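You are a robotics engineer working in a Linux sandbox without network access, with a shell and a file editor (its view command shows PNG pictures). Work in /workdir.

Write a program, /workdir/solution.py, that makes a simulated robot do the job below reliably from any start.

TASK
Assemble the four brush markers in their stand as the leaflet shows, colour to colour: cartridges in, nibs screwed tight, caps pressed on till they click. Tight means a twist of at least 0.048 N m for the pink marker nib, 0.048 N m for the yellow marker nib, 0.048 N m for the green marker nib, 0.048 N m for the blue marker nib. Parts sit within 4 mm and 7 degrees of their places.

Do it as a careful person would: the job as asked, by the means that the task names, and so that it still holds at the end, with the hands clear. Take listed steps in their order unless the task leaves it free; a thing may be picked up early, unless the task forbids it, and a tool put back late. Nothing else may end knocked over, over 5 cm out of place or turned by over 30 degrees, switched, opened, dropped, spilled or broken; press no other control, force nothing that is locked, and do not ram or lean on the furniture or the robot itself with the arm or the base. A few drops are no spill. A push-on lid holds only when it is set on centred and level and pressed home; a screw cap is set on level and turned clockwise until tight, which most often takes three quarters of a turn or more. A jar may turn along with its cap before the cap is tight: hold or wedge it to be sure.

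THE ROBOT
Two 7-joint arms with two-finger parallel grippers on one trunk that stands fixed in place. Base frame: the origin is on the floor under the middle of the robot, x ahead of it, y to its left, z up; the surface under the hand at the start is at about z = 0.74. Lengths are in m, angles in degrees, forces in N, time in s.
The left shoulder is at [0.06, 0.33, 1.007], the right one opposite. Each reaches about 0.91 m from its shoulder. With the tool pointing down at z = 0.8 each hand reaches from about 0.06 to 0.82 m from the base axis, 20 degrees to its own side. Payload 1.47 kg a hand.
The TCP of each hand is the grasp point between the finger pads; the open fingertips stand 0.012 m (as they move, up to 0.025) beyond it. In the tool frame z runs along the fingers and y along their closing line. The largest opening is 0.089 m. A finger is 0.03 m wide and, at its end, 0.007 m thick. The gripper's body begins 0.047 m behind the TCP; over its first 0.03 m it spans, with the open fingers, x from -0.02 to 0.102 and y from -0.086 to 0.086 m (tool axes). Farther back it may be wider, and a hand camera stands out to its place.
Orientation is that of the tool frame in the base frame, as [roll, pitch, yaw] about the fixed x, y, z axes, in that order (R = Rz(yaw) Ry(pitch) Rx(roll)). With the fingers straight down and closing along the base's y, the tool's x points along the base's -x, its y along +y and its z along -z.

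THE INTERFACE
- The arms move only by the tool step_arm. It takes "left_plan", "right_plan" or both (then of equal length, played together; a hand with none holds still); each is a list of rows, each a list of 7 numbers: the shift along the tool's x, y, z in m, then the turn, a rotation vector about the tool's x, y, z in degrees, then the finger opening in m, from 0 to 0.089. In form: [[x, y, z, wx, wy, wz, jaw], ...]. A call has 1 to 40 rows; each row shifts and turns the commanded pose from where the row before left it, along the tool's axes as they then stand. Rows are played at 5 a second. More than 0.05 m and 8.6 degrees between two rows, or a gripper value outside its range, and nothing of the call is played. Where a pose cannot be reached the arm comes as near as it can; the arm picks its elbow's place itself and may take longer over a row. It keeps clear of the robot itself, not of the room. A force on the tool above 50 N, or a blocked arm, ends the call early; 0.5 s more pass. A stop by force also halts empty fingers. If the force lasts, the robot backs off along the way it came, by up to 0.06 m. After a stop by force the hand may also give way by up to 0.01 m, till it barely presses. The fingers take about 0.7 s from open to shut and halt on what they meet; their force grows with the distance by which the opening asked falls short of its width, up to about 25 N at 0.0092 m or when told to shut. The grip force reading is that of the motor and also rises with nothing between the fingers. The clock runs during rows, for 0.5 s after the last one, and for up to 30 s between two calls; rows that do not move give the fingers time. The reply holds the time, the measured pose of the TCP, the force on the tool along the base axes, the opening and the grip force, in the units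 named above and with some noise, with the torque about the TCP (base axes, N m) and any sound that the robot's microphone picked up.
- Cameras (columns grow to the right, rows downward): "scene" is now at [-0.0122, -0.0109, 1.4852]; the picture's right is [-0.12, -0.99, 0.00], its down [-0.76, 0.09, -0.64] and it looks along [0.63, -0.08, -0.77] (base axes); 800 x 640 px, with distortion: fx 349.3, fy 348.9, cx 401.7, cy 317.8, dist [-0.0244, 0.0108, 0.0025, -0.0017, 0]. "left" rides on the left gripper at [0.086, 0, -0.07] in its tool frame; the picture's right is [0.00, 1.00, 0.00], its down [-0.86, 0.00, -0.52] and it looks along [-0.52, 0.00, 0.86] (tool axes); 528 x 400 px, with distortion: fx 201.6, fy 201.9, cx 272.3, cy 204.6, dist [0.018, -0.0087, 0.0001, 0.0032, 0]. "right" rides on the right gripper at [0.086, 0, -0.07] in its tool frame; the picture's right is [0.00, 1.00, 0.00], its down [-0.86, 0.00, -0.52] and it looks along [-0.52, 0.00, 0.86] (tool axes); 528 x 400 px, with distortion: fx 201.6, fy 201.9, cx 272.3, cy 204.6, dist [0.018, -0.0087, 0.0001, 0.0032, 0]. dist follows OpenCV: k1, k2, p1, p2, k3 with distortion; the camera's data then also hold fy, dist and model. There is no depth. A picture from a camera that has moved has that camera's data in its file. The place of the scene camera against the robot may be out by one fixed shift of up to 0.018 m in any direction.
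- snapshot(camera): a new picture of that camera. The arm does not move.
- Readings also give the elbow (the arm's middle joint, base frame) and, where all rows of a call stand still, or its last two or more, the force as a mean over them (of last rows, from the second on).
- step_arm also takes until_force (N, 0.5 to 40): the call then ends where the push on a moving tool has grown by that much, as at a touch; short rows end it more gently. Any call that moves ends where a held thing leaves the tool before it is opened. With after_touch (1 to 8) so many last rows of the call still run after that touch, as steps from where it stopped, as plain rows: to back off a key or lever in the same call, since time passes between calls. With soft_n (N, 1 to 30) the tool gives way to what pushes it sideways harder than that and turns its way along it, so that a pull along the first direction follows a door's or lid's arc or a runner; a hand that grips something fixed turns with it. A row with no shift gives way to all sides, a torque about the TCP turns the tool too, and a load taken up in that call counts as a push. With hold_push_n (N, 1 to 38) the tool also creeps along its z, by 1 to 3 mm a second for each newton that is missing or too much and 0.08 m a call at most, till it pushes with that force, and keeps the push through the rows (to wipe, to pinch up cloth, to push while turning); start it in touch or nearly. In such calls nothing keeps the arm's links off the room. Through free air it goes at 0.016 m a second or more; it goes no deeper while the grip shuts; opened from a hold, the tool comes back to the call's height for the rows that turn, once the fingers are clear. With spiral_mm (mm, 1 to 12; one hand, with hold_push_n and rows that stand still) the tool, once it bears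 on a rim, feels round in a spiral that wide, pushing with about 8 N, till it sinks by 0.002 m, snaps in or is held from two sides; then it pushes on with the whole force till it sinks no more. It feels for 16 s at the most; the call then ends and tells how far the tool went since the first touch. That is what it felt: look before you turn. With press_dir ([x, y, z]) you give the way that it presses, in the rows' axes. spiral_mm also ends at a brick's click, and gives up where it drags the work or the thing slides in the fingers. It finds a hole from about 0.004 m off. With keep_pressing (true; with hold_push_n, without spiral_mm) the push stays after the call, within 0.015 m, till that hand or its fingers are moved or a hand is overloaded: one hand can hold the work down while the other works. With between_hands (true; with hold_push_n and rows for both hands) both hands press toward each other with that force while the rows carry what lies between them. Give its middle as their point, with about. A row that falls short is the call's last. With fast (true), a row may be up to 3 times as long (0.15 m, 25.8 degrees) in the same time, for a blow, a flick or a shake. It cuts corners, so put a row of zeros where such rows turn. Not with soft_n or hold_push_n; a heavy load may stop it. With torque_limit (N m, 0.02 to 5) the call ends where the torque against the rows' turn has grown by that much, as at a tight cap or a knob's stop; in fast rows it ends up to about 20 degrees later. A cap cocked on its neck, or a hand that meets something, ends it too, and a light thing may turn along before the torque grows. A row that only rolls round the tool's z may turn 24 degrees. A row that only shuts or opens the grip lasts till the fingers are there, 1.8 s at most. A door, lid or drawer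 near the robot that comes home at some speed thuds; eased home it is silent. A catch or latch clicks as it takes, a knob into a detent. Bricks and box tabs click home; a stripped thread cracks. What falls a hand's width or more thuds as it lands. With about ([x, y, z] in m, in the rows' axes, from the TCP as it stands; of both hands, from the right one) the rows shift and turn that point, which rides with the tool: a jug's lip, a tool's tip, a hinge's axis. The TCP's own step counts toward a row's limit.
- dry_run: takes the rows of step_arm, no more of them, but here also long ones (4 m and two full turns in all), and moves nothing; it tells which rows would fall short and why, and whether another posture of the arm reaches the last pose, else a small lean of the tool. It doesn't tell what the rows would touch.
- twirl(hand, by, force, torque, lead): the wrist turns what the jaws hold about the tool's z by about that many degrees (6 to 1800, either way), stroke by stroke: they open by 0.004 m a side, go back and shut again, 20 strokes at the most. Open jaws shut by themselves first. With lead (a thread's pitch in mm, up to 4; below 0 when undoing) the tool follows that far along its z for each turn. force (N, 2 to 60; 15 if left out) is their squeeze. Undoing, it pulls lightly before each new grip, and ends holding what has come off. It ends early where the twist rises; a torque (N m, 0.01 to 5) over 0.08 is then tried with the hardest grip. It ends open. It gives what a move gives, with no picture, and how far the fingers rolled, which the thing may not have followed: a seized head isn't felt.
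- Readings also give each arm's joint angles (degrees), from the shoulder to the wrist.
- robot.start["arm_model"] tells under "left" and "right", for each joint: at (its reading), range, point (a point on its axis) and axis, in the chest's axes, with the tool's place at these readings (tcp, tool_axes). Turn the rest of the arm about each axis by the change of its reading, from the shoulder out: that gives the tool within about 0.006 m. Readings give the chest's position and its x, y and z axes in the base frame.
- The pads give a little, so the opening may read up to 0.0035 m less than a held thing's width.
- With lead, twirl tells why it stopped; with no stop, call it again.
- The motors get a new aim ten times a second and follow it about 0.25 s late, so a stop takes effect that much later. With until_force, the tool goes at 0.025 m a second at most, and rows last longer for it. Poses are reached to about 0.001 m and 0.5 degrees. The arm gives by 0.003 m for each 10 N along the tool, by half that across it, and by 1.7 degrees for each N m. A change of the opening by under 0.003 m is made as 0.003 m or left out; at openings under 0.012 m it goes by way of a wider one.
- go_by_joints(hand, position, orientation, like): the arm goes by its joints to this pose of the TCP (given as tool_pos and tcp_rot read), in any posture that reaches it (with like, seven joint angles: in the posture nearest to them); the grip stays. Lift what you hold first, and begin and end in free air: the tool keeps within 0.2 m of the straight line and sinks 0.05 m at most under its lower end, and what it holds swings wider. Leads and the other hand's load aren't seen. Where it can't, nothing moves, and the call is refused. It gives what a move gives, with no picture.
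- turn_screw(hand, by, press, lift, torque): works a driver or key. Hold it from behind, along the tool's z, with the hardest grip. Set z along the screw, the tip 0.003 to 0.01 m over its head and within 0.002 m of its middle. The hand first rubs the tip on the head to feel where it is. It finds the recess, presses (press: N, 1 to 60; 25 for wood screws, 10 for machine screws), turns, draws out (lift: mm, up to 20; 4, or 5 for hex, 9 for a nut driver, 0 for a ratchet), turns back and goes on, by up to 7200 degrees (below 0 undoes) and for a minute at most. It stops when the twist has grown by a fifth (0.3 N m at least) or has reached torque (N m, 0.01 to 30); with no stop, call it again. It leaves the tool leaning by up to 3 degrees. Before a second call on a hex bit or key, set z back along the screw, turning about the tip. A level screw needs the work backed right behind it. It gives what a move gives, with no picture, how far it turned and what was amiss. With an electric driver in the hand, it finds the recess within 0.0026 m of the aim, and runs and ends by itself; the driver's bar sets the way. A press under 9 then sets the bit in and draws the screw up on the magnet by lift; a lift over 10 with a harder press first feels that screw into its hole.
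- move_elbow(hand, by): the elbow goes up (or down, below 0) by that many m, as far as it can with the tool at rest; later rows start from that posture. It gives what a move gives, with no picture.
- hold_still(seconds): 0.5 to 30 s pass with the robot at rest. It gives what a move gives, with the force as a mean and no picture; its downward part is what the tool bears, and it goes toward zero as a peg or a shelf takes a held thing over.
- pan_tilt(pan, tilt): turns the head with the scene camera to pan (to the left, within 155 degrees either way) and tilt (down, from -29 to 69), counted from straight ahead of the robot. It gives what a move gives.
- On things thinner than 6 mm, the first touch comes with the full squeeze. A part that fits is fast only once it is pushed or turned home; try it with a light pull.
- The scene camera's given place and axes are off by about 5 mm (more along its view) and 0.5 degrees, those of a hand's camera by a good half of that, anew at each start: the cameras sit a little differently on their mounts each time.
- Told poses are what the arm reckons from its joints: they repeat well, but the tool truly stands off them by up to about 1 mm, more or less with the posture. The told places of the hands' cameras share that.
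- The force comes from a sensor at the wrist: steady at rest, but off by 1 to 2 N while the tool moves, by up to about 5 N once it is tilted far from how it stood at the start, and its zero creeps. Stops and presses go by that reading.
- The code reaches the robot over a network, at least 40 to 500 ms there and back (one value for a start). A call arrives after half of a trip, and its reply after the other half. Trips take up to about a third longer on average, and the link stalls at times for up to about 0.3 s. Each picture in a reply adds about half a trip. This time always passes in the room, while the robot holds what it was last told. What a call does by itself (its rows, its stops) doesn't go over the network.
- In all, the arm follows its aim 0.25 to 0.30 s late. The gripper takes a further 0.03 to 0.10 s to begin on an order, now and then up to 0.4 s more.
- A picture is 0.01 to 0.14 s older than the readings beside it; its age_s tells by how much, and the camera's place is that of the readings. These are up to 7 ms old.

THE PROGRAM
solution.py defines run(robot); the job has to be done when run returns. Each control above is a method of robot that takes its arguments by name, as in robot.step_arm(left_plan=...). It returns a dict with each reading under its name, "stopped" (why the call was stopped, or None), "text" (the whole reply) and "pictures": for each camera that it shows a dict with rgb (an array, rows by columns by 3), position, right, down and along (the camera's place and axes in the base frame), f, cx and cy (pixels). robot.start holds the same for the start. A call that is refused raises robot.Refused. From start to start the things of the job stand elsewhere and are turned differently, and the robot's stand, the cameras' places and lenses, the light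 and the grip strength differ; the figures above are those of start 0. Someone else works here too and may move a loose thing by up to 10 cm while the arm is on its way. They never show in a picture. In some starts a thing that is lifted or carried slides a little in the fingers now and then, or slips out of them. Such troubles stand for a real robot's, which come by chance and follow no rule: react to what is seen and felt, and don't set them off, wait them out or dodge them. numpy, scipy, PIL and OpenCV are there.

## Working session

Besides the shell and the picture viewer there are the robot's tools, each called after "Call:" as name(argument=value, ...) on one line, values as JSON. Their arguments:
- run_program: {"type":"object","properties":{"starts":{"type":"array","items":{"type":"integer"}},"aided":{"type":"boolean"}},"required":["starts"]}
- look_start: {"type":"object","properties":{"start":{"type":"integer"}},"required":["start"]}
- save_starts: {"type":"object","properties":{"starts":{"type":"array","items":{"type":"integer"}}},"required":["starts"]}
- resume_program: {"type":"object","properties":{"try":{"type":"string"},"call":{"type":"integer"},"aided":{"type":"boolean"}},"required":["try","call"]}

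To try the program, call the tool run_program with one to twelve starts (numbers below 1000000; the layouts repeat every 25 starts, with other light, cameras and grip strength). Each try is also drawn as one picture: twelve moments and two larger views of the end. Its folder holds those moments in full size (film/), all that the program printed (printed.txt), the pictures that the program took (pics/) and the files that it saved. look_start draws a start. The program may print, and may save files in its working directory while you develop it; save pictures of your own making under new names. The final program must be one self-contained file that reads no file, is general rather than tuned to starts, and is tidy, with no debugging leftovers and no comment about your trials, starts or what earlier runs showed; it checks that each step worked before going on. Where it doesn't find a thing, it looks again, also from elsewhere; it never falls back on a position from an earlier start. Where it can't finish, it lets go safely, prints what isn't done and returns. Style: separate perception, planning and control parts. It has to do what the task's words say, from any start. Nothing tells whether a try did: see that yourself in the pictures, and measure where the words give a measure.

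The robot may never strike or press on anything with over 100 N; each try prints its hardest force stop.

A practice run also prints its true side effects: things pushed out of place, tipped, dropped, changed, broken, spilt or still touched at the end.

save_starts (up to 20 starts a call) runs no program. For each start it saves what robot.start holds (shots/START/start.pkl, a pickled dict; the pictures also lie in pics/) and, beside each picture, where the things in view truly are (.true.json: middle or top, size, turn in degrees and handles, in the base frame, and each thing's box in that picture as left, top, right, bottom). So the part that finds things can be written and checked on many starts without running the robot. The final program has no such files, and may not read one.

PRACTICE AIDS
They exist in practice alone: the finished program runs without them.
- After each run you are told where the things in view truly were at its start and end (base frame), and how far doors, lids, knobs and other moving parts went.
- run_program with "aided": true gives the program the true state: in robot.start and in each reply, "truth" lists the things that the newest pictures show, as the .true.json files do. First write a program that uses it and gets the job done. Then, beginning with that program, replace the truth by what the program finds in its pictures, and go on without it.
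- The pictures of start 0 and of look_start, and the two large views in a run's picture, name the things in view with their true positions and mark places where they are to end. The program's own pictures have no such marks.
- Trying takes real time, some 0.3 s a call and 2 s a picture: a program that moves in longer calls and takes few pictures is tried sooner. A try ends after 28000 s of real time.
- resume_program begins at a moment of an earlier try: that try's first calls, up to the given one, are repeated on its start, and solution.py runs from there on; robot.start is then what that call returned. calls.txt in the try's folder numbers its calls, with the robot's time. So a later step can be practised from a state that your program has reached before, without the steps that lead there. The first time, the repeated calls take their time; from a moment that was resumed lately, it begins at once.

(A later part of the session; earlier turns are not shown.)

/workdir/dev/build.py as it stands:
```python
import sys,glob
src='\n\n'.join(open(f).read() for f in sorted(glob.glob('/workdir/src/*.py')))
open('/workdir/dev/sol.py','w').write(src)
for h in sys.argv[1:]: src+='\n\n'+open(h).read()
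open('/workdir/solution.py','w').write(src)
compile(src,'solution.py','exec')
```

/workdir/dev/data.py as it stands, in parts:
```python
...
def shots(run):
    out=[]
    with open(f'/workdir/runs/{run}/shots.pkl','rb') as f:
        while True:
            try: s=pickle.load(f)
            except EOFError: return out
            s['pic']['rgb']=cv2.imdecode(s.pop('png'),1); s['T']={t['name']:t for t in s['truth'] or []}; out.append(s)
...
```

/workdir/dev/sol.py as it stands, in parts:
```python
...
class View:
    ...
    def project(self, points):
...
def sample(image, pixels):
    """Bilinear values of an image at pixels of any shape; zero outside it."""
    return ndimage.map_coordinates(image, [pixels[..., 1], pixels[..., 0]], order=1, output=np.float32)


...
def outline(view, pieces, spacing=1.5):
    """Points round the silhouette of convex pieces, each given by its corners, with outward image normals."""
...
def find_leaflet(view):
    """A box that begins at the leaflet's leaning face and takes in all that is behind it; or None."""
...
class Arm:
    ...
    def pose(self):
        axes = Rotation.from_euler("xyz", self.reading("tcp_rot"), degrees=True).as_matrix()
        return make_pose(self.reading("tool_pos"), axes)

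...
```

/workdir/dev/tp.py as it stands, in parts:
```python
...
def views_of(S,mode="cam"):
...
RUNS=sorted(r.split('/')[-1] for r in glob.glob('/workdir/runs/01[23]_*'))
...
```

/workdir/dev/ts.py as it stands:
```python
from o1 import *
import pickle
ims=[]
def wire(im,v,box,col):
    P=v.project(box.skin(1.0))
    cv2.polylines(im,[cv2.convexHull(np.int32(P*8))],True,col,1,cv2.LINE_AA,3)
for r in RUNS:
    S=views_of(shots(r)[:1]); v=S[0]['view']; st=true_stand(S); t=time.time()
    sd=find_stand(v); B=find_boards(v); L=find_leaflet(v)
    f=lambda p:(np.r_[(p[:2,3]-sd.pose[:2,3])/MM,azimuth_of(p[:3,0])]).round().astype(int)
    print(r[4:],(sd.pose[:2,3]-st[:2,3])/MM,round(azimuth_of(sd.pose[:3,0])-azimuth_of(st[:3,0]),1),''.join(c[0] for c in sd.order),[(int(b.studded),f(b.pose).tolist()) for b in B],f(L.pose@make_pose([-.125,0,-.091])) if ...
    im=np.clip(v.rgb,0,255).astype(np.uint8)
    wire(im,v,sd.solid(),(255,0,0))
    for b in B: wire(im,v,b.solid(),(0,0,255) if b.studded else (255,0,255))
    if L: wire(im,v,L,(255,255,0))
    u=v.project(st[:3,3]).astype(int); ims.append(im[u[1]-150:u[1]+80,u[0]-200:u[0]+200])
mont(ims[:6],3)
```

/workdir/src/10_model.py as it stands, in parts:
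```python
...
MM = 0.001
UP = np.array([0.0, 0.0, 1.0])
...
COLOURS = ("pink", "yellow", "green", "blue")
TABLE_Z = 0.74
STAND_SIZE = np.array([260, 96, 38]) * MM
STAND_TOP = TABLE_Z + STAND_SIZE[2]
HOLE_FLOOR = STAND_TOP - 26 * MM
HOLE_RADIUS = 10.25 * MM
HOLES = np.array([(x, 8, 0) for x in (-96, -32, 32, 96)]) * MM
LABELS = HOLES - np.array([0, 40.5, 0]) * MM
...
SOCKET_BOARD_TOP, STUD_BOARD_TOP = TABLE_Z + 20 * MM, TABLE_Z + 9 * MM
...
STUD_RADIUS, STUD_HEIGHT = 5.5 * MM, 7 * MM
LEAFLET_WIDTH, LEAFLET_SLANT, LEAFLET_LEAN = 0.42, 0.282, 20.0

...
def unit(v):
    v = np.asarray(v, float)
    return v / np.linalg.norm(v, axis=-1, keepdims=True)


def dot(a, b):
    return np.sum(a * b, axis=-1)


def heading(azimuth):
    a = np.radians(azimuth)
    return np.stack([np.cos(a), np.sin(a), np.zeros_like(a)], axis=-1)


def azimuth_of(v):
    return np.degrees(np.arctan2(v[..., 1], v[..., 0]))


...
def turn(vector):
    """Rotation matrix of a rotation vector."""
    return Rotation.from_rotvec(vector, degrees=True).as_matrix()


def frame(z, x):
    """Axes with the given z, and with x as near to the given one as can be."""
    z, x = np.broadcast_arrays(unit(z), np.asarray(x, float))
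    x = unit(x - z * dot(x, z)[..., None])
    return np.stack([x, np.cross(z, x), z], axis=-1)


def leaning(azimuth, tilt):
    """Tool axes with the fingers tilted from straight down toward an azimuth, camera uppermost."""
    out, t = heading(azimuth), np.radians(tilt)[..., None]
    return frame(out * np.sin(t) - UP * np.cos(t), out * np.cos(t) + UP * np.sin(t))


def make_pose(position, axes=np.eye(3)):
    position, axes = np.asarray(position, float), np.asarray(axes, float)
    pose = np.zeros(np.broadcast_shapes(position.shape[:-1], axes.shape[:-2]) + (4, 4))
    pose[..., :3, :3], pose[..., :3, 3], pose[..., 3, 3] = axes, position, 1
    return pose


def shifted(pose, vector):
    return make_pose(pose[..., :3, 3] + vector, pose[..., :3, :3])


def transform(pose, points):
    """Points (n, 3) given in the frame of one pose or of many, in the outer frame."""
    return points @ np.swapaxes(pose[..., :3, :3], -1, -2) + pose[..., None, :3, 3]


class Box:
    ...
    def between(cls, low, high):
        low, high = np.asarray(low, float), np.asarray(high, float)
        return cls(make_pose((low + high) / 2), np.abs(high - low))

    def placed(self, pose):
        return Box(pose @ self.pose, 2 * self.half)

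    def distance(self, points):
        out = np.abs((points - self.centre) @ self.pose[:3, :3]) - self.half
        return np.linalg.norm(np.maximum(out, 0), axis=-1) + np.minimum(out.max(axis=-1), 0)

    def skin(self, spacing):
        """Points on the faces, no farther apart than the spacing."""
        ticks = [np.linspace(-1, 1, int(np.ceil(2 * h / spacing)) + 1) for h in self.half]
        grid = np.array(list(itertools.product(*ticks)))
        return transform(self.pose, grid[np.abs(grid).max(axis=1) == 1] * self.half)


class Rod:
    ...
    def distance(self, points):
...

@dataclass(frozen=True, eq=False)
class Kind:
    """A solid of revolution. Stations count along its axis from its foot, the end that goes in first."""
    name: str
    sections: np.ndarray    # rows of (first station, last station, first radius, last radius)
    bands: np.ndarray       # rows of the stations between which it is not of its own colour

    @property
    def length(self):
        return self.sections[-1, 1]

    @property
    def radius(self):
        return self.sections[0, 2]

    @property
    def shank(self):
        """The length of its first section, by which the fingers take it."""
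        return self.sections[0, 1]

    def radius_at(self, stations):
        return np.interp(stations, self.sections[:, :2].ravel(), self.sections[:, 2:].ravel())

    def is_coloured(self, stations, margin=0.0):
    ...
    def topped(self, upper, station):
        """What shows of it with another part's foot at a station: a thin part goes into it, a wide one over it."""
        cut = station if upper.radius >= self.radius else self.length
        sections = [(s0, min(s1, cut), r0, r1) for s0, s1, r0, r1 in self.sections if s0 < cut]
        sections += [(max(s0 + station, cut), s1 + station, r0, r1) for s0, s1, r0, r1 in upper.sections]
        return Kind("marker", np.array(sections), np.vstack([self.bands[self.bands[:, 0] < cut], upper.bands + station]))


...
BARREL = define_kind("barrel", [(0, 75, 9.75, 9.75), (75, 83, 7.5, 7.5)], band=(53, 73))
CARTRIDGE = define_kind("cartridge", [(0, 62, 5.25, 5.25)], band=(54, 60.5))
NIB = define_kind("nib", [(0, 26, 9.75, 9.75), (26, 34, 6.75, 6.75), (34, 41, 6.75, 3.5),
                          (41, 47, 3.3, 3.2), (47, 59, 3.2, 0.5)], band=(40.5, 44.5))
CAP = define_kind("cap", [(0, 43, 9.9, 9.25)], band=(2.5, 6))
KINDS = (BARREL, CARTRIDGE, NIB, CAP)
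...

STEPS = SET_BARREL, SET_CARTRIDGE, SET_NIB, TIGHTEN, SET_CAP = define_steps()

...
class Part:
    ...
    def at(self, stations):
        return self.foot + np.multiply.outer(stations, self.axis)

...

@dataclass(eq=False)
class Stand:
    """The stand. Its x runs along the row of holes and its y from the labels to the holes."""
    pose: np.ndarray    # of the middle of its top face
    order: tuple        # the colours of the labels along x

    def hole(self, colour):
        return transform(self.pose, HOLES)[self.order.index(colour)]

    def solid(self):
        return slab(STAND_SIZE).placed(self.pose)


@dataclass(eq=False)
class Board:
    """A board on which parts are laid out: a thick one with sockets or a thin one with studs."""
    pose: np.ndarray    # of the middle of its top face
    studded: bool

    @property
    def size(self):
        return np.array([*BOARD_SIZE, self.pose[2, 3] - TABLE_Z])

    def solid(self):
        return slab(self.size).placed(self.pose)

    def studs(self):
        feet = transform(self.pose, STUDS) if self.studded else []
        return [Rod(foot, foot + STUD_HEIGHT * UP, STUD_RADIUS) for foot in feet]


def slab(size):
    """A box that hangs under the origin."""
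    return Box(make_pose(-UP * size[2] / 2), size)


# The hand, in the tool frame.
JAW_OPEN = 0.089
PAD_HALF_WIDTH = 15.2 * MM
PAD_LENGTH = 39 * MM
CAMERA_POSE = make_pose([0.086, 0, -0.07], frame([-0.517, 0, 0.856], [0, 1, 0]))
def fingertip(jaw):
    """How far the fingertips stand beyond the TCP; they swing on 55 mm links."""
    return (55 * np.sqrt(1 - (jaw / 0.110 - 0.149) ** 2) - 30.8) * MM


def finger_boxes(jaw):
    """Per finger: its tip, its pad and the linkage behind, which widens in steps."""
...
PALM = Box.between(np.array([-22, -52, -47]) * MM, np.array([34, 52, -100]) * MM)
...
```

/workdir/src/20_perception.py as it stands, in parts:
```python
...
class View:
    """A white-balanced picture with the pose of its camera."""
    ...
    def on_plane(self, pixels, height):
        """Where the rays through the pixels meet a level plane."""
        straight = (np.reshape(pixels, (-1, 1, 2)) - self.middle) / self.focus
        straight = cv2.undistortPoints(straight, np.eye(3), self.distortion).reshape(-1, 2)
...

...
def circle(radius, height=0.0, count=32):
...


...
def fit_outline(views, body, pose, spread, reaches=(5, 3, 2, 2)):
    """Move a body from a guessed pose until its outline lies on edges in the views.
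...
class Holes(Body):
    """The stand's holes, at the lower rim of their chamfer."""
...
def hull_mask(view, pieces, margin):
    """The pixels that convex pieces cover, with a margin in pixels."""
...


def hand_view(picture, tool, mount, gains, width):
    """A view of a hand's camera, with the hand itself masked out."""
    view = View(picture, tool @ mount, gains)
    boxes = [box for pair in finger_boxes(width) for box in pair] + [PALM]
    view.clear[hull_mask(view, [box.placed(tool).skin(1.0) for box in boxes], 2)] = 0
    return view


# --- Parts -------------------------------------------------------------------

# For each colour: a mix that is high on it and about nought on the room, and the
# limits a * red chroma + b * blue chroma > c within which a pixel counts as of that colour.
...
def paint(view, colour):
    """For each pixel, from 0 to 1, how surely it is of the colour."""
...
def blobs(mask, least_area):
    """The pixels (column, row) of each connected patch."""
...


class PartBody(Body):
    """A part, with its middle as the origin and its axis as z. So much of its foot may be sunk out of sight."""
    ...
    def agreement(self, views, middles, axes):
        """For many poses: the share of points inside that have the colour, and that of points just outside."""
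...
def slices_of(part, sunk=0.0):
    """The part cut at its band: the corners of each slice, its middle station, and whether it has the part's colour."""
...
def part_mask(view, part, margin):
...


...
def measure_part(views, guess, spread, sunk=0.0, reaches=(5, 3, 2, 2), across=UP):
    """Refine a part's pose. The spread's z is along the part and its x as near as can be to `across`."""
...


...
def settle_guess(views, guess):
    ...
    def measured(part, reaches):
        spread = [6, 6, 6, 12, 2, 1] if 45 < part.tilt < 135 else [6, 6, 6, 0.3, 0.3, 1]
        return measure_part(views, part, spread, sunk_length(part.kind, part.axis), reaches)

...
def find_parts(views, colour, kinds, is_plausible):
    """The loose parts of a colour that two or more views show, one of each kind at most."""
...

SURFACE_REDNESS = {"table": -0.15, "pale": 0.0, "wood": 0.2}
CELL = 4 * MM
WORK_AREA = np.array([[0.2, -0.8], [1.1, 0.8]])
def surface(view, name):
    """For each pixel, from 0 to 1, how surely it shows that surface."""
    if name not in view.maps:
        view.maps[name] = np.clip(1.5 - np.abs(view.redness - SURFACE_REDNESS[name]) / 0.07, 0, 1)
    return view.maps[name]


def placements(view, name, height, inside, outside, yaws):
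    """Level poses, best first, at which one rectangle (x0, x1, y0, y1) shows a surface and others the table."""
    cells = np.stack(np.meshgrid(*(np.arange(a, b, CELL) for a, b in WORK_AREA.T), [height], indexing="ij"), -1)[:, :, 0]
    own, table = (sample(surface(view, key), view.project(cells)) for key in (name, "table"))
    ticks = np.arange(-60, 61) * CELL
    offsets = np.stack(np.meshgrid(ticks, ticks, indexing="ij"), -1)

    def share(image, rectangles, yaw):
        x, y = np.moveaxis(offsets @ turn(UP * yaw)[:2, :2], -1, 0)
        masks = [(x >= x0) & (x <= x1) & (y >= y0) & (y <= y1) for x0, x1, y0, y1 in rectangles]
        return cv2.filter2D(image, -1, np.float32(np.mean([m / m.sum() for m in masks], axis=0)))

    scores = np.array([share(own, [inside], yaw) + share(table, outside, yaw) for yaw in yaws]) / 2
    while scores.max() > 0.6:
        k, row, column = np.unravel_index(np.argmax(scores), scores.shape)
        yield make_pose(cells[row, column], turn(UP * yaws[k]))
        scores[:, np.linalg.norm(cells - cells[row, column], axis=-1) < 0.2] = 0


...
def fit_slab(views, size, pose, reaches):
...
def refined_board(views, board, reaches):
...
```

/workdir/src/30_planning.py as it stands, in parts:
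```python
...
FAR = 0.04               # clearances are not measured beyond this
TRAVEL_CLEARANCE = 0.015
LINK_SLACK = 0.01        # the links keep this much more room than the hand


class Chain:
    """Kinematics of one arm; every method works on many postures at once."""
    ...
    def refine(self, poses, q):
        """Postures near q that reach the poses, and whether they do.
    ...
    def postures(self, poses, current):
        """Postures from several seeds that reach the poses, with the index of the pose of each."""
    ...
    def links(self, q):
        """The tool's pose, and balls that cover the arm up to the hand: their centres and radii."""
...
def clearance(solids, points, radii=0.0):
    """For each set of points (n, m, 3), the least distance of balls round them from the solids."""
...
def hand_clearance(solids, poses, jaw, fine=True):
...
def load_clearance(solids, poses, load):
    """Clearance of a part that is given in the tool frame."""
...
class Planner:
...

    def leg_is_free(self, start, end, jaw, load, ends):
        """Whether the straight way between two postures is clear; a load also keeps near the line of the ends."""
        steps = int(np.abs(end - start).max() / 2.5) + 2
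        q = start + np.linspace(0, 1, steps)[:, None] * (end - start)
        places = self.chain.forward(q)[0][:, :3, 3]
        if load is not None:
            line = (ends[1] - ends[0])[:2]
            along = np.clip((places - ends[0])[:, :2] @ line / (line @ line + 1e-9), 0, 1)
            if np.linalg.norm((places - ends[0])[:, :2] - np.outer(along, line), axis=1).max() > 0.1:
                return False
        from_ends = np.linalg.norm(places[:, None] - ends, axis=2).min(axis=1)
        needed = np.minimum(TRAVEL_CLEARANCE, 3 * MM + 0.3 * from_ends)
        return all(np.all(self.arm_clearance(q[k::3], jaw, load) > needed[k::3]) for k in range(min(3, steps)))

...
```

View /workdir/dev/m.png

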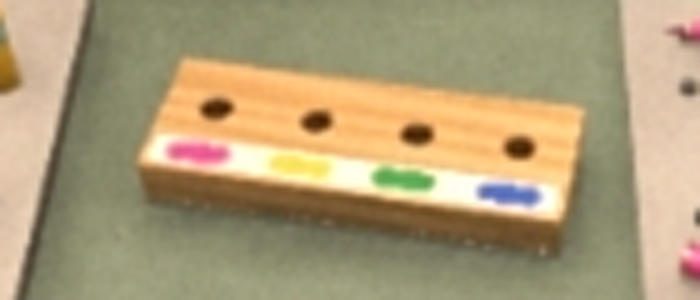

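```bash
cd /workdir; python3 - <<'E'
p='src/20_perception.py'; s=open(p).read()
s=s.replace('SURFACE_REDNESS = {"table": -0.15, "pale": 0.0, "wood": 0.2}','SURFACE_REDNESS = {"table": (-0.24, -0.075), "pale": (-0.075, 0.08), "wood": (0.05, 0.4)}')
s=s.replace('''        view.maps[name] = np.clip(1.5 - np.abs(view.redness - SURFACE_REDNESS[name]) / 0.07, 0, 1)''','''        low, high = SURFACE_REDNESS[name]
        view.maps[name] = np.clip(0.5 + np.minimum(view.redness - low, high - view.redness) / 0.05, 0, 1)''')
s=s.replace("np.float32(np.mean([m / m.sum() for m in masks], axis=0)))","np.float32(np.mean([m / m.sum() for m in masks], axis=0)),\n                            borderType=cv2.BORDER_CONSTANT)")
s=s.replace("while scores.max() > 0.6:","while scores.max() > 0.55:")
s=s.replace("    while scores.max() > 0.55:\n","    while scores.max() > 0.55:\n        print('score %.2f'%scores.max(),end=' ')#DBG\n")
open(p,'w').write(s)
E
python3 dev/build.py dev/rec.py dev/survey.py; sed -i '/#DBG/d' src/20_perception.py; cd dev;OMP_NUM_THREADS=1 python3 ts.py | sed 's/score //g'
```

```text
0.81 0.90 0.85 0.97 start1 [22.45 -9.11] 0.1 pygb [(1, [8, -314, -6]), (0, [8, 331, 0])] [199   7  -2] 0.8s
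0.81 0.93 0.86 0.95 start17 [-0.43  3.29] -0.6 pygb [(1, [8, -309, 0]), (0, [17, 350, -1])] [201  14  -2] 0.8s
0.77 0.88 0.88 0.94 start6 [ 3.66 -4.14] 0.3 pygb [(1, [19, -284, 0]), (0, [20, 349, 0])] [210  20   0] 0.8s
0.76 0.89 0.84 0.92 start10 [17.95 -6.  ] -0.7 pygb [(1, [12, -299, 0]), (0, [15, 330, 0])] [206  64   1] 0.8s
0.80 0.89 0.87 0.95 start11 [  1.96 -12.55] -0.3 pygb [(1, [22, -291, -4]), (0, [18, 335, 0])] [201   7   0] 0.8s
0.84 0.91 0.87 0.95 start12 [ 0.1  -4.15] -0.1 pygb [(1, [6, -320, -4]), (0, [22, 329, -1])] [210  44   2] 0.8s
0.73 0.91 0.90 0.96 start15 [ 2.86 -3.79] 0.9 pygb [(1, [-1, -299, -1]), (0, [-24, 317, 1])] [167   7   1] 0.8s
0.81 0.90 0.87 0.95 start20 [ 9.09 -3.31] 1.1 pygb [(0, [13, 346, 0]), (1, [19, -286, 0])] [210  17  -1] 0.8s
0.78 0.92 0.90 0.97 start21 [ 2.11 -8.78] 0.1 pygb [(1, [-5, -299, -2]), (0, [8, 316, 0])] [189  43   0] 0.8s
0.78 0.92 0.89 0.97 start4 [ 3.23 16.39] 0.9 pygb [(1, [-10, -303, 3]), (0, [-4, 336, 1])] [185  23   1] 0.8s
0.72 0.89 0.82 0.93 start8 [ 19.98 -10.92] -0.3 pygb [(1, [13, -297, 0]), (0, [12, 338, 0])] [196  26   0] 0.8s
```

View /workdir/dev/m.png

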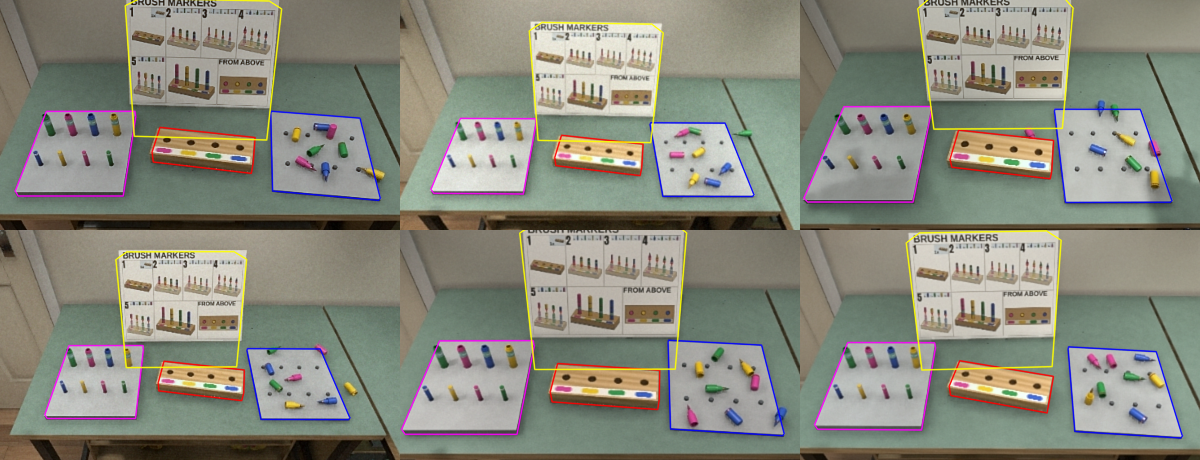

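```bash
cd /workdir/dev; cat > o5.py <<'E'
from o1 import *
class Lum(Body):
    mix,least_fall=(0,0,1),6
for r in RUNS[:8]:
    S=views_of(shots(r)[:1]); v=S[0]['view']; L=find_leaflet(v)
    P=L.pose@make_pose([-.125,0,-.091])@make_pose(np.zeros(3),turn([0,-20,0]))
    best=[]
    for lean in range(6,26,1):
        for sl in np.arange(.26,.31,.003):
            face=transform(make_pose(np.zeros(3),turn([0,lean,0])),np.array([(0,s*.21,z) for s in(-1,1) for z in(0,sl)]))
            pts,n=outline(v,[transform(P,face)]); u=v.project(pts); im=v.rgb[...,2]
            best.append((np.mean(np.clip(sample(im,u-n*.8)-sample(im,u+n*.8),0,25)),lean,round(sl,3),round(sl*np.cos(np.radians(lean)),3)))
    print(r,max(best))
E
python3 o5.py; grep -h -o '"[a-z ]*leaflet[^}]*' ../shots/0/pics/*scene.true.json | head -2;  grep -h -i leaflet ../runs/*/printed.txt ../runs/*/*.txt | head -3 | cut -c1-300
```

```text
score 0.97 012_start1 (np.float32(15.248055), 21, np.float64(0.308), np.float64(0.288))
score 0.95 012_start17 (np.float32(24.065325), 24, np.float64(0.308), np.float64(0.281))
score 0.94 012_start6 (np.float32(18.940912), 22, np.float64(0.269), np.float64(0.249))
score 0.92 013_start10 (np.float32(18.373539), 20, np.float64(0.308), np.float64(0.289))
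score 0.95 013_start11 (np.float32(24.57991), 25, np.float64(0.305), np.float64(0.276))
score 0.95 013_start12 (np.float32(24.733524), 25, np.float64(0.305), np.float64(0.276))
score 0.96 013_start15 (np.float32(24.43474), 25, np.float64(0.308), np.float64(0.279))
score 0.95 013_start20 (np.float32(23.997902), 24, np.float64(0.308), np.float64(0.281))
[{'name': 'brush marker leaflet', 'centre': [0.84, -0.081, 0.873], 'size': [0.42, 0.193, 0.265], 'yaw': -88.0, 'tilt': 0, 'foot_top_z': [0.74, 1.005]}]
```

```bash
cd /workdir
python3 - <<'E'
p='src/10_model.py'; s=open(p).read()
s=s.replace("0.42, 0.282, 20.0","0.42, 0.31, 23.0")
a=s.index('@dataclass(frozen=True, eq=False)\nclass Step'); b=s.index('STEPS = SET_BARREL')
s=s[:a]+'''@dataclass(frozen=True, eq=False)
class Step:
    """A step of the leaflet. Heights count from the floor of the stand's hole to the foot of the part."""
    name: str
    kind: Kind              # the part that it adds or works on
    shape: Kind             # the marker after the step
    mouth: float = 0.0      # above this the part can touch nothing
    narrows: float = 0.0    # from here down it has to be centred
    end: float = 0.0        # here the fingers let it go


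def define_steps():
    filled = BARREL.topped(CARTRIDGE, 36 * MM)
    tight = filled.topped(NIB, 76 * MM)
    return (Step("barrel in the stand", BARREL, BARREL, 26 * MM, 26 * MM, 0.0),
            Step("cartridge in", CARTRIDGE, filled, 83 * MM, 83 * MM, 52 * MM),
            Step("nib set on", NIB, filled.topped(NIB, 81.5 * MM), 98 * MM, 86 * MM, 81.5 * MM),
            Step("nib screwed tight", NIB, tight, end=76 * MM),
            Step("cap pressed on", CAP, tight.topped(CAP, 102 * MM), 135 * MM, 110 * MM, 102 * MM))


'''+s[b:]
s=s.replace('''    def placed(self, pose):
        return replace(self, foot=''','''    @property
    def is_lying(self):
        return 45 < self.tilt < 135

    def moved(self, vector):
        return replace(self, foot=self.foot + vector)

    def placed(self, pose):
        return replace(self, foot=''')
s=s.replace('''# The hand, in the tool frame.''','''@dataclass(eq=False)
class Spot:
    """A patch of a part's colour that has not been made out yet."""
    colour: str
    place: np.ndarray
    solid: object


@dataclass(eq=False)
class World:
    """What is known of the table."""
    stand: Stand = None
    leaflet: Box = None
    boards: list = field(default_factory=list)
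    loose: dict = field(default_factory=dict)       # parts by (kind, colour)
    spots: list = field(default_factory=list)
    progress: dict = field(default_factory=lambda: dict.fromkeys(COLOURS, 0))   # steps done for each colour

    def marker(self, colour, steps=None):
        """The marker as it would stand upright in its hole after so many steps."""
        steps = self.progress[colour] if steps is None else steps
        return Part(STEPS[steps - 1].shape, colour, self.stand.hole(colour) - UP * HOLE_DEPTH, UP)

    def markers(self):
        return [self.marker(colour) for colour in COLOURS if self.progress[colour]]

    def loose_kinds(self, colour):
        built_in = {step.kind for step in STEPS[:self.progress[colour]]}
        return [kind for kind in KINDS if kind not in built_in]

    def ground(self):
        """What parts may lie on. Until the stand is found, all that may be on the table counts as ground."""
        top = TABLE_Z if self.stand else TABLE_Z + 0.12
        table = Box.between([0.2, -1.2, TABLE_Z - 0.1], [1.5, 1.2, top])
        return [table] + [thing.solid() for thing in (self.stand, *self.boards) if thing]

    def level_at(self, points):
        """The height of the highest ground under any of the points."""
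        low = np.atleast_2d(points) * [1, 1, 0] + UP * (TABLE_Z - MM / 10)
        return max([TABLE_Z] + [box.centre[2] + box.half[2] for box in self.ground() if box.distance(low).min() < MM])

    def things(self):
        """The solids of all that stands or lies on the ground."""
        solids = [solid for part in (*self.loose.values(), *self.markers()) for solid in part.solids()]
        solids += [spot.solid for spot in self.spots] + [stud for board in self.boards for stud in board.studs()]
        return solids + ([self.leaflet] if self.leaflet else [])


# The hand, in the tool frame.''')
s=s.replace("HOLE_FLOOR = STAND_TOP - 26 * MM\n","HOLE_DEPTH = 26 * MM\nHOLE_FLOOR = STAND_TOP - HOLE_DEPTH\n")
open(p,'w').write(s)

p='src/20_perception.py'; s=open(p).read()
s=s.replace("if 45 < part.tilt < 135 else","if part.is_lying else")
s=s.replace('''def hand_view(picture, tool, mount, gains, width):
    """A view of a hand's camera, with the hand itself masked out."""
    view = View(picture, tool @ mount, gains)
    boxes = [box for pair in finger_boxes(width) for box in pair] + [PALM]
    view.clear[hull_mask(view, [box.placed(tool).skin(1.0) for box in boxes], 2)] = 0
    return view
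''','''def hand_view(picture, tool, mount, gains, width):
    """A view of a hand's camera, with the hand itself masked out."""
    view = View(picture, tool @ mount, gains)
    hide_hand(view, tool, width)
    return view


def hide_hand(view, tool, width):
    boxes = [box for pair in finger_boxes(width) for box in pair] + [PALM]
    view.clear[hull_mask(view, [box.placed(tool).skin(1.0) for box in boxes], 2)] = 0
''')
s+='''

def blank_out_fixtures(view, world):
    """Take the leaflet's prints, the labels and the markers in the stand out of a view's colours."""
    face = world.leaflet.half * [[-1, side, height] for side in (-1, 1) for height in (-0.45, 1)] if world.leaflet else None
    prints = hull_mask(view, [] if face is None else [transform(world.leaflet.pose, face)], 2)
    patch = np.array([(x, y, 0) for x in (-25, 25) for y in (-11, 11)]) * MM
    for colour, label in zip(world.stand.order, LABELS):
        pieces = [transform(world.stand.pose, label + patch)]
        if world.progress[colour]:
            pieces += [corners for corners, _, _ in slices_of(world.marker(colour))]
        paint(view, colour)[prints | hull_mask(view, pieces, 4)] = 0


def find_spots(view, world):
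    """The patches of the parts' colours on the table and on the boards."""
    blank_out_fixtures(view, world)
    light = view.rgb.mean(axis=2)
    lit = light > 0.4 * np.percentile(light, 75)
    ground = np.float32(lit) * np.maximum(surface(view, "table"), surface(view, "pale"))
    ground[hull_mask(view, [world.stand.solid().skin(1.0)], 0)] = 1
    spots = []
    for colour in COLOURS:
        for pixels in blobs(cv2.morphologyEx(np.uint8(paint(view, colour) > 0.35), cv2.MORPH_CLOSE, np.ones((7, 3))), 8):
            middle = pixels.mean(axis=0)
            around = middle + circle(1.0)[:, :2] * (np.ptp(pixels, axis=0) / 2 + 5)
            level = world.level_at(view.on_plane(middle, SOCKET_BOARD_TOP + 20 * MM))
            height = 70 * MM if abs(level - SOCKET_BOARD_TOP) < MM else 25 * MM
            place = view.on_plane(middle, level + height / 2)[0]
            if sample(ground, around).mean() > 0.5 and np.all((WORK_AREA[0] < place[:2]) & (place[:2] < WORK_AREA[1])):
                spots.append(Spot(colour, place, Rod(place - UP * height / 2, place + UP * height / 2, 18 * MM)))
    return spots


# --- Close looks with a hand's camera ----------------------------------------

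LOOK_RADIUS = 0.085     # how far from the place looked at a pair of views shows all


def measure_stand(views, stand):
    """The stand's pose from its outline and then from its holes; or None."""
    rough = fit_slab(views, STAND_SIZE, stand.pose, (24, 12, 6, 3))
    fit = fit_outline(views, Holes(HOLES), rough.pose, [5, 5, 0.05, 0.01, 0.01, 2], (5, 3, 2, 2))
    best = fit if fit.support > 0.5 else rough if rough.support > 0.4 else None
    return best and replace(stand, pose=best.pose)


def rested(part, world):
    """A lying part that seems to rest on the ground, set exactly on it."""
    gap = part.lowest - world.level_at(part.at(np.linspace(0.2, 0.8, 3) * part.kind.shank))
    return part.moved(-UP * gap) if abs(part.tilt - 90) < 5 and abs(gap) < 5 * MM else part


def note_parts(views, place, world):
    """Bring what is known of the loose parts round a place up to date; gives the parts that were seen well."""
    def is_near(point, reach=LOOK_RADIUS):
        return np.linalg.norm((point - place)[:2]) < reach

    world.boards = [refined_board(views, board, (10, 6, 3, 2)) for board in world.boards]
    world.loose = {key: part for key, part in world.loose.items() if not is_near(part.middle)}
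    world.spots = [spot for spot in world.spots if not is_near(spot.place)]
    for view in views:
        blank_out_fixtures(view, world)
    found = []
    for colour in COLOURS:
        sightings = find_parts(views, colour, world.loose_kinds(colour), lambda point: is_near(point, 1.4 * LOOK_RADIUS))
        parts = [rested(s.part, world) for s in sightings if s.seen > 0.9 and is_near(s.part.middle, 1.2 * LOOK_RADIUS)]
        world.loose.update({(part.kind, colour): part for part in parts})
        found += parts
        rest = (paint(views[0], colour) > 0.5) & (views[0].clear > 0)
        for part in [s.part for s in sightings] + [p for p in world.loose.values() if p.colour == colour]:
            rest &= ~part_mask(views[0], part, 5)
        for pixels in blobs(rest, 60):
            level = world.level_at(views[0].on_plane(pixels.mean(axis=0), STUD_BOARD_TOP + 10 * MM))
            (x, y), size, angle = cv2.minAreaRect(np.float32(views[0].on_plane(pixels, level + 10 * MM)[:, :2]))
            middle = np.array([x, y, level + 10 * MM])
            if is_near(middle):
                world.spots.append(Spot(colour, middle, Box(make_pose(middle, turn(UP * angle)), [*size, 22 * MM])))
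    return found


def measure_again(view, part, sunk):
    """A part from one close view. Its height is taken as known; None if it isn't there."""
    spread = [0.1, 4, 4, 4, 0.2, 1] if part.is_lying else [4, 4, 0.1, 0.1, 0.1, 1]
    sighting = measure_part([view], part, spread, sunk, (8, 5, 3, 2, 2))
    close = np.linalg.norm(sighting.part.middle - part.middle) < 7 * MM
    return sighting.part if close and sighting.quality > 0.55 and sighting.seen > 0.4 else None


def measure_load(views, load):
    """The part in the fingers, from views given in the tool frame; None if it is not seen there."""
    side = np.array([0.0, 1.0, 0.0])
    kept = measure_part(views, load, [1, 1.5, 3, 0.4, 0.5, 1], reaches=(5, 3, 2, 2), across=side)
    slides = np.array(list(itertools.product(np.arange(-24, 25, 4) * MM, np.arange(-12, 13, 4) * MM, np.arange(-40, 41, 8))))
    axes = np.array([turn(side * angle) @ load.axis for angle in slides[:, 2]])
    middles = load.middle + slides[:, :1] * axes + slides[:, 1:2] * np.cross(axes, side)
    inside, outside = PartBody(load.kind, load.colour).agreement(views, middles, axes)
    starts = [replace(load, foot=middles[k] - axes[k] * load.kind.length / 2, axis=axes[k]) for k in np.argsort(outside - inside)[:6]]
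    slid = max((measure_part(views, start, [1, 5, 5, 8, 0.5, 1], reaches=(6, 4, 3, 2, 2), across=side)
                for start in [kept.part] + starts), key=lambda sighting: sighting.gain)
    best = slid if slid.gain > kept.gain + 0.04 * abs(slid.gain) else kept
    return best.part if best.quality > 0.55 else None


def measure_marker(views, marker):
    """The sighting of a marker that stands in its hole, where it may lean a little."""
    return measure_part(views, marker, [3, 3, 0.4, 0.4, 0.4, 1], HOLE_DEPTH, (7, 5, 3, 2, 2))


def measure_aim(views, world, step, colour):
    """The point on which a step's part has to be centred; None if its hole or its marker isn't there."""
    if step is SET_BARREL:
        hole = make_pose(world.stand.hole(colour))
        fit = fit_outline(views, Holes([np.zeros(3)]), hole, [4, 4, 0.3, 0.01, 0.01, 0.01], (6, 4, 2, 2))
        return fit.pose[:3, 3] if fit.support > 0.5 and fit.found > 20 else None
    sighting = measure_marker(views, world.marker(colour))
    return sighting.part.at(step.narrows) if sighting.quality > 0.55 and sighting.seen > 0.3 else None


def steps_seen(views, world, colour):
    """How many steps the marker of a colour looks to have been through."""
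    sightings = [measure_marker(views, world.marker(colour, steps + 1)) for steps in range(len(STEPS))]
    best = max(sightings, key=lambda sighting: sighting.gain)
    return sightings.index(best) + 1 if best.quality > 0.55 else 0
'''
open(p,'w').write(s)

p='src/30_planning.py'; s=open(p).read()
a=s.index('@dataclass(eq=False)\nclass Reach'); b=s.index('    def leg_is_free')
s=s[:a]+'''def holding(load, part, closings):
    """Tool poses that put a load, given in the tool frame, where a part is, for directions of the closing line."""
    axes = frame(part.axis, closings) @ frame(load.axis, [0, 1, 0]).T
    return make_pose(part.foot - axes @ load.foot, axes)


def holdings(load, part, spacing=10):
    """Such poses all round the part, beginning with a level closing line, in which the fingers don't point up."""
    level = frame(part.axis, np.cross(part.axis, UP) if part.is_lying else [1, 0, 0])
    poses = holding(load, part, heading(np.arange(0, 360, spacing)) @ level.T)
    return poses[poses[:, 2, 2] < 0.05]


def gripped(part, angle, station, overhang):
    """A part in the tool frame: at an angle to the fingers, which reach by the overhang beyond a station of it."""
    axis = np.array([np.sin(np.radians(angle)), 0, -np.cos(np.radians(angle))])
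    return replace(part, foot=UP * (fingertip(2 * part.kind.radius) - overhang) - axis * station, axis=axis)


def contact_length(load):
    x, _, z = load.at(np.arange(MM / 2, load.kind.shank, MM)).T
    depth = fingertip(2 * load.kind.radius) - z
    return np.sum((np.abs(x) < PAD_HALF_WIDTH - MM) & (depth > MM) & (depth < PAD_LENGTH - MM)) * MM


def grasps(part, angles):
    """Ways to hold a part, as (cost, load), the cheapest first. The angles are given in order of preference."""
    radius, found = part.kind.radius, []
    overhangs = [(0.52 * radius, 0), (0.38 * radius, 0.7), (0.25 * radius, 1.8)] if part.is_lying else [(9 * MM, 0)]
    for (rank, angle), (overhang, cost) in itertools.product(enumerate(angles), overhangs):
        for station in np.arange(0, part.kind.shank + 8 * MM, 4 * MM):
            load = gripped(part, angle, station, overhang)
            contact = contact_length(load)
            if contact > 9 * MM:
                off_pad = max(0.0, 12 * MM - station) + max(0.0, station - part.kind.shank + 6 * MM)
                found.append((0.3 * rank + cost + max(0.0, 26 * MM - contact) / (8 * MM) + off_pad / (20 * MM), load))
    return sorted(found, key=lambda grasp: grasp[0])


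def lookouts(poses):
    """From a load that hangs over its place: two poses, drawn back and to either side, that show the place."""
    across = unit(poses[..., :3, 1] * [1, 1, 0])
    return [shifted(poses, side * 45 * MM * across + 30 * MM * np.cross(across, UP)) for side in (-1, 1)]


def turned_about(poses, point, angle):
    """Poses turned about the upright line through a point."""
    return make_pose(point, turn(UP * angle)) @ make_pose(-point) @ poses


def tightness(room):
    """The cost of having only so much room round the hand; infinite where it is too little."""
    return np.where(room > 1.5 * MM, 2.5 * np.clip(1 - room / (7 * MM), 0, 1) ** 2, np.inf)


@dataclass(eq=False)
class Reach:
    """A way for the arm to work at a pose: it travels to a posture above it and sinks from there."""
    pose: np.ndarray
    posture: np.ndarray
    rise: float
    above: np.ndarray
    cost: float
    load: Part = None           # what the fingers hold at the pose, in the tool frame
    jaw: float = JAW_OPEN       # their opening as they come down round it
    stroke: float = 0.0         # how far the hand can turn it, either way from the pose


class Planner:
    """Plans for one arm in the world as it is known, with the other arm at rest."""

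    def __init__(self, chain, posture, world, other_arm, failed_picks=()):
        self.chain, self.posture, self.world, self.failed_picks = chain, posture, world, failed_picks
        self.ground, self.things = world.ground(), world.things() + other_arm
        self.solids = self.ground + self.things

    # --- Postures and routes

    def arm_clearance(self, q, jaw, load=None):
        tool, centres, radii = self.chain.links(q)
        room = np.minimum(clearance(self.solids, centres[:, 2:], radii[2:]),
                          hand_clearance(self.solids, tool, jaw, fine=False))
        return room if load is None else np.minimum(room, load_clearance(self.solids, tool, load))

    def best_reach(self, poses, costs, rise=0.0, others=(), origin=None):
        """The cheapest way to one of the poses that also reaches it risen, and its like in each of the others."""
        origin = self.posture if origin is None else origin
        usable = np.flatnonzero(np.isfinite(costs))
        if not len(usable):
            return None
        q, index = self.chain.postures(poses[usable], origin)
        if not len(q):
            return None
        index = usable[index]
        strain, room, good = np.zeros(len(q)), np.full(len(q), FAR), np.ones(len(q), bool)
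        for goals in (poses, *others, shifted(poses, rise * UP)):
            there, reached = self.chain.refine(goals[index], q)
            way = np.linalg.inv(poses[index]) @ goals[index]
            allowed = 12 + 400 * np.linalg.norm(way[:, :3, 3], axis=1) + 1.3 * np.degrees(Rotation.from_matrix(way[:, :3, :3]).magnitude())
            good &= reached & (np.abs(there - q).max(axis=1) < allowed)
            _, centres, radii = self.chain.links(there)
            room = np.minimum(room, clearance(self.solids, centres[:, 2:], radii[2:]))
            strain = np.maximum(strain, self.chain.strain(there))
        total = costs[index] + strain + np.linalg.norm(there - origin, axis=1) / 200 + 2 * np.clip(1 - room / 0.025, 0, 1)
        total[~good | (room < LINK_SLACK)] = np.inf
        best = np.argmin(total)
        return Reach(poses[index[best]], q[best], rise, there[best], total[best]) if np.isfinite(total[best]) else None

'''+s[b:]
s+='''
    # --- Work

    def park(self, side):
        poses = make_pose([0.33, 0.52 * side, 1.03], leaning(side * np.array([20.0]), np.array([10.0])))
        return self.best_reach(poses, np.zeros(1))

    def look(self, target, distance, slant, azimuth=None):
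        """A reach for the first of two views of a target; the second lies a baseline along the tool's y."""
        azimuth = azimuth_of(target - self.chain.shoulder) if azimuth is None else azimuth
        turns, leans, backs = (g.ravel() for g in np.meshgrid([0, -25, 25, -60, 60], [0, -15, 15, 30], [0, 0.04]))
        axes = leaning(azimuth + turns, slant + 14 + leans)
        sights = np.outer(distance + backs, unit([-0.25, 0, 1])) + [0, BASELINE / 2, 0]
        firsts = make_pose(target - np.einsum("nij,nj->ni", axes, CAMERA_POSE[:3, 3] + sights), axes)
        seconds = shifted(firsts, BASELINE * axes[:, :, 1])
        room = np.minimum(*(hand_clearance(self.solids, poses, JAW_OPEN, fine=False) for poses in (firsts, seconds)))
        costs = np.abs(turns) / 40 + np.abs(leans) / 10 + backs / 0.04
        return self.best_reach(firsts, np.where(room > TRAVEL_CLEARANCE + 3 * MM, costs, np.inf), others=[seconds])

    def picking(self, part, load):
        """A reach that brings the open fingers round a loose part so that they take it as that load."""
        poses = holdings(load, part, 15)
        poses = poses[hand_clearance(self.ground, poses, 2 * part.kind.radius + 12 * MM, fine=False) > 1.2 * MM]
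        if not len(poses):
            return None
        jaws = 2 * part.kind.radius + np.array([14, 10, 7]) * MM
        costs = np.array([tightness(hand_clearance(self.things, poses, jaw))
                          + np.where(hand_clearance(self.ground, poses, jaw) > 1.2 * MM, 0, np.inf) for jaw in jaws])
        rise = 0.07 if part.is_lying else 0.1
        reach = self.best_reach(poses, costs.min(axis=0) + 3 * np.abs(poses[:, 2, 1]) + self.regret(poses), rise)
        return reach and replace(reach, load=load, jaw=jaws[np.argmin(costs[:, np.argmin(np.abs(poses - reach.pose).sum(axis=(1, 2)))])])

    def regret(self, poses):
        """The cost of poses for being like ones at which a pick has failed."""
        return sum(2.0 * ((np.linalg.norm(poses[:, :3, 3] - failed[:3, 3], axis=1) < 5 * MM)
                          & (np.abs(poses[:, :3, :3] - failed[:3, :3]).max(axis=(1, 2)) < 0.15)) for failed in self.failed_picks)

    def release_costs(self, poses, load):
        jaws = 2 * load.kind.radius + np.array([0, RELEASE_GAP])
        return tightness(np.minimum(*(hand_clearance(self.solids, poses, jaw) for jaw in jaws)))

    def placing(self, load, step, origin=None):
        """A reach that brings a load to where the step ends, from a height at which the hand can look aside."""
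        foot = self.world.stand.hole(load.colour) + UP * (step.end - HOLE_DEPTH)
        poses = holdings(load, replace(load, foot=foot, axis=UP))
        poses = poses[dot(poses[:, :3, 2], foot - self.chain.shoulder) > -0.05]
        if not len(poses):
            return None
        rise = max([step.mouth] + [marker.kind.length for marker in self.world.markers()]) + 14 * MM - step.end
        asides = lookouts(shifted(poses, UP * rise))
        costs = self.release_costs(poses, load)
        costs[np.minimum(*(hand_clearance(self.solids, aside, 0.02, fine=False) for aside in asides)) < 6 * MM] = np.inf
        reach = self.best_reach(poses, costs, rise, asides, origin)
        return reach and replace(reach, load=load)

    def laying(self, load, origin=None):
        """A reach that lays a load on a free, handy patch of the ground."""
        world, kind = self.world, load.kind
        corners = np.vstack([thing.solid().skin(1.0) for thing in (world.stand, *world.boards)])
        low, high = corners.min(axis=0) + 0.04, corners.max(axis=0) - 0.04
        parts = []
        for x, y in itertools.product(np.arange(low[0], high[0], 0.02), np.arange(low[1], high[1], 0.02)):
            away = np.array([x, y, TABLE_Z]) - self.chain.shoulder
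            if abs(np.linalg.norm(away[:2]) - 0.5) < 0.17:
                level = world.level_at([x, y, 0])
                for axis in heading(azimuth_of(away) + np.array([0, -50, 50, -100, 100])):
                    parts.append(replace(load, foot=np.array([x, y, level + kind.radius]) - axis * kind.length / 2, axis=axis))
        spines = np.array([part.at(np.linspace(0, kind.length, 5)) for part in parts]).reshape(-1, 5, 3)
        if not len(spines):
            return None
        room = clearance(self.things, spines, kind.radius)
        flat = clearance(self.ground, spines, kind.radius) > -MM / 2
        best = [parts[k] for k in np.argsort(-room, kind="stable") if flat[k] and room[k] > 12 * MM]
        best = [part for part in best if np.ptp([world.level_at(point) for point in circle(kind.length / 2 + 0.01, 0, 8) + part.middle]) < MM]
        poses = [holdings(load, part, 180) for part in best[:40]]
        if not sum(map(len, poses)):
            return None
        poses = np.concatenate(poses)
        costs = tightness(hand_clearance(self.things, poses, 2 * kind.radius + RELEASE_GAP))
        costs[hand_clearance(self.ground, shifted(poses, 3 * MM * UP), 2 * kind.radius, fine=False) < 0] = np.inf
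        reach = self.best_reach(poses, costs, 0.07, origin=origin)
        return reach and replace(reach, load=load)

    def transfer(self, part, angles, putting):
        """The best pick of a part after which putting(load, origin) finds a way on; or None."""
        best, least = None, np.inf
        for cost, load in grasps(part, angles):
            if cost + 1.5 >= least:
                break
            pick = self.picking(part, load)
            put = pick and cost + pick.cost < least and putting(load, pick.above)
            if put and cost + pick.cost + put.cost < least:
                least = cost + pick.cost + put.cost
                best = replace(pick, cost=least)
        return best

    def fetching(self, part, step):
        angles = (82, 74, 88, 66, 58, 50) if part.is_lying else (35, 45, 25, 55, 65)
        return self.transfer(part, angles, lambda load, origin: self.placing(load, step, origin))

    def clearing(self, part):
        """The best pick of a part that is only to be laid down elsewhere."""
        angles = (90, 105, 75, 120, 60, 135, 45) if part.is_lying else (45, 55) if part.tilt < 90 else (135, 125)
        return self.transfer(part, angles, self.laying)

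    def steadying(self, marker):
        """A reach that takes a marker's barrel from the side, just above the stand."""
        options = []
        for cost, angle in enumerate((85, 78)):
            load = gripped(marker, angle, 45 * MM, 7 * MM)
            poses = holdings(load, marker)
            poses = poses[dot(poses[:, :3, 2], marker.foot - self.chain.shoulder) > 0]
            jaw = 2 * marker.kind.radius + 14 * MM
            reach = self.best_reach(poses, cost + tightness(hand_clearance(self.solids, poses, jaw)), 0.125)
            options += [replace(reach, load=load, jaw=jaw)] if reach else []
        return min(options, key=lambda reach: reach.cost, default=None)

    def screwing(self, nib):
        """A reach that takes a nib from above in the middle of a stroke; the hand leans where it must."""
        best, jaw = None, 2 * NIB.radius + RELEASE_GAP
        for cost, angle, stroke in sorted((a / 12 + (72 - s) / 20, a, s) for a in (0, 12, 24, 36) for s in (72, 48, 30)):
            if best and best.cost < cost + 1:
                break
            load = gripped(nib, angle, 14 * MM + PAD_HALF_WIDTH * np.sin(np.radians(angle)), 9 * MM)
            poses = holdings(load, nib, 6)
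            room = hand_clearance(self.solids, shifted(poses, -5.5 * MM * UP), jaw)
            room = ndimage.minimum_filter1d(room, stroke // 3 + 1, mode="wrap")[::3]
            ends = [turned_about(poses[::3], nib.foot, side * stroke) for side in (-1, 1)]
            reach = self.best_reach(poses[::3], cost + tightness(room), 0.075, ends)
            if reach and (best is None or reach.cost < best.cost):
                best = replace(reach, load=load, jaw=jaw, stroke=stroke)
        return best
'''
s=s.replace("LINK_SLACK = 0.01        # the links keep this much more room than the hand\n","LINK_SLACK = 0.01        # the links keep this much more room than the hand\nBASELINE = 0.08          # between the two views of a look\nRELEASE_GAP = 9 * MM     # the fingers open by this much to let go\n")
open(p,'w').write(s)
E
grep -n "heard\|stopped" runs/01[01]_start0/printed.txt runs/01[01]_start0/log.txt runs/00[5-9]_start0/printed.txt 2>/dev/null | cut -c1-330 | sed -n 1,8p; cat dev/base.py | sed -n 1,30p | cut -c1-200
```

```text
runs/011_start0/log.txt:12:touch t 317.5 [0.5171, -0.0425, 0.8844] [-178.1, -82.0, -21.6] F [0.2, -0.2, 1.2] T [-0.03, 0.03, 0.03] w 0.0195 25.1 stopped in row 21 (right hand): the force on the tool changed by as much as was asked; the commanded pose now lies on th
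runs/011_start0/log.txt:15:push 5 t 319.3 [0.5176, -0.0424, 0.8844] [-178.1, -82.1, -21.7] F [0.2, -0.1, 2.1] T [-0.03, 0.03, 0.03] w 0.0195 24.5 stopped in row 5 (right hand): the force on the tool changed by as much as was asked; the commanded pose now lies on the
runs/011_start0/log.txt:17:push 10 t 321.7 [0.5174, -0.0427, 0.8833] [-178.4, -82.1, -21.5] F [0.3, -0.6, 2.2] T [-0.07, 0.04, 0.03] w 0.0195 24.6 stopped in row 8 (right hand): the force on the tool changed by as much as was asked; the commanded pose now lies on the heard: snap
runs/011_start0/log.txt:19:push 15 t 324.7 [0.5174, -0.0425, 0.8832] [-178.0, -82.3, -22.0] F [0.3, -0.2, 2.7] T [0.0, 0.04, 0.06] w 0.0195 25.1 stopped in row 11 (right hand): the force on the tool changed by as much as was asked; the commanded pose now lies on th
runs/011_start0/log.txt:21:push 20 t 328.6 [0.5181, -0.0432, 0.8827] [-176.2, -82.8, -24.1] F [1.6, -0.2, 1.7] T [-0.06, -0.17, 0.03] w 0.0195 24.6 stopped in row 16 (right hand): the force on the tool changed by as much as was asked; the commanded pose now lies on th
import numpy as np, pickle, time
from scipy.spatial.transform import Rotation as Rot
def rpy(r): return Rot.from_euler('xyz', r, degrees=True).as_matrix()
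def Rz(d): return Rot.from_euler('z', d, degrees=True).as_matrix()
def Ry(d): return Rot.from_euler('y', d, degrees=True).as_matrix()
def Rx(d): return Rot.from_euler('x', d, degrees=True).as_matrix()
DOWN = rpy([180,0,180]); Z=np.array([0,0,1.])
np.set_printoptions(precision=2,suppress=True,linewidth=200)
LOG=open('log.txt','w')
def log(*a): print(*a,file=LOG,flush=True)
class B:
    def __init__(s, robot):
        s.r=robot; s.last=robot.start; s.jaw={h:(s.last[h+'_width'] if s.last[h+'_gripper_force']<5 else 0.) for h in ('left','right')}
        s.cmd={h:s.pose(h) for h in ('left','right')}
    def pose(s,h): return np.array(s.last[h+'_tool_pos']), rpy(s.last[h+'_tcp_rot'])
    def sync(s,h): s.cmd[h]=s.pose(h)
    def rows(s,h,p,R,jaw=None,step=0.04,ang=8):
        p0,R0=s.cmd[h]
        if jaw is not None: s.jaw[h]=jaw
        rv=Rot.from_matrix(R0.T@R).as_rotvec(degrees=True)
        n=max(1,int(np.ceil(max(np.linalg.norm(p-p0)/step,np.linalg.norm(rv)/ang))))
        out=[];Rc=R0
        for i in range(n):
            out.append([*(Rc.T@(p-p0)/n),*(rv/n),min(0.089,s.jaw[h])]); Rc=Rc@Rot.from_rotvec(rv/n,degrees=True).as_matrix()
        return [[float(x) for x in r] for r in out]
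    def move(s,h,p=None,R=None,jaw=None,step=0.04,ang=8,still=0,**kw):
        p=s.cmd[h][0] if p is None else np.array(p,float)
        if R is None: R=s.cmd[h][1]
        rows=s.rows(h,p,R,jaw,step,ang); rows+=[[0.]*6+[rows[-1][6]]]*still
        s.last=s.r.step_arm(**{h+'_plan':rows},**kw)
```

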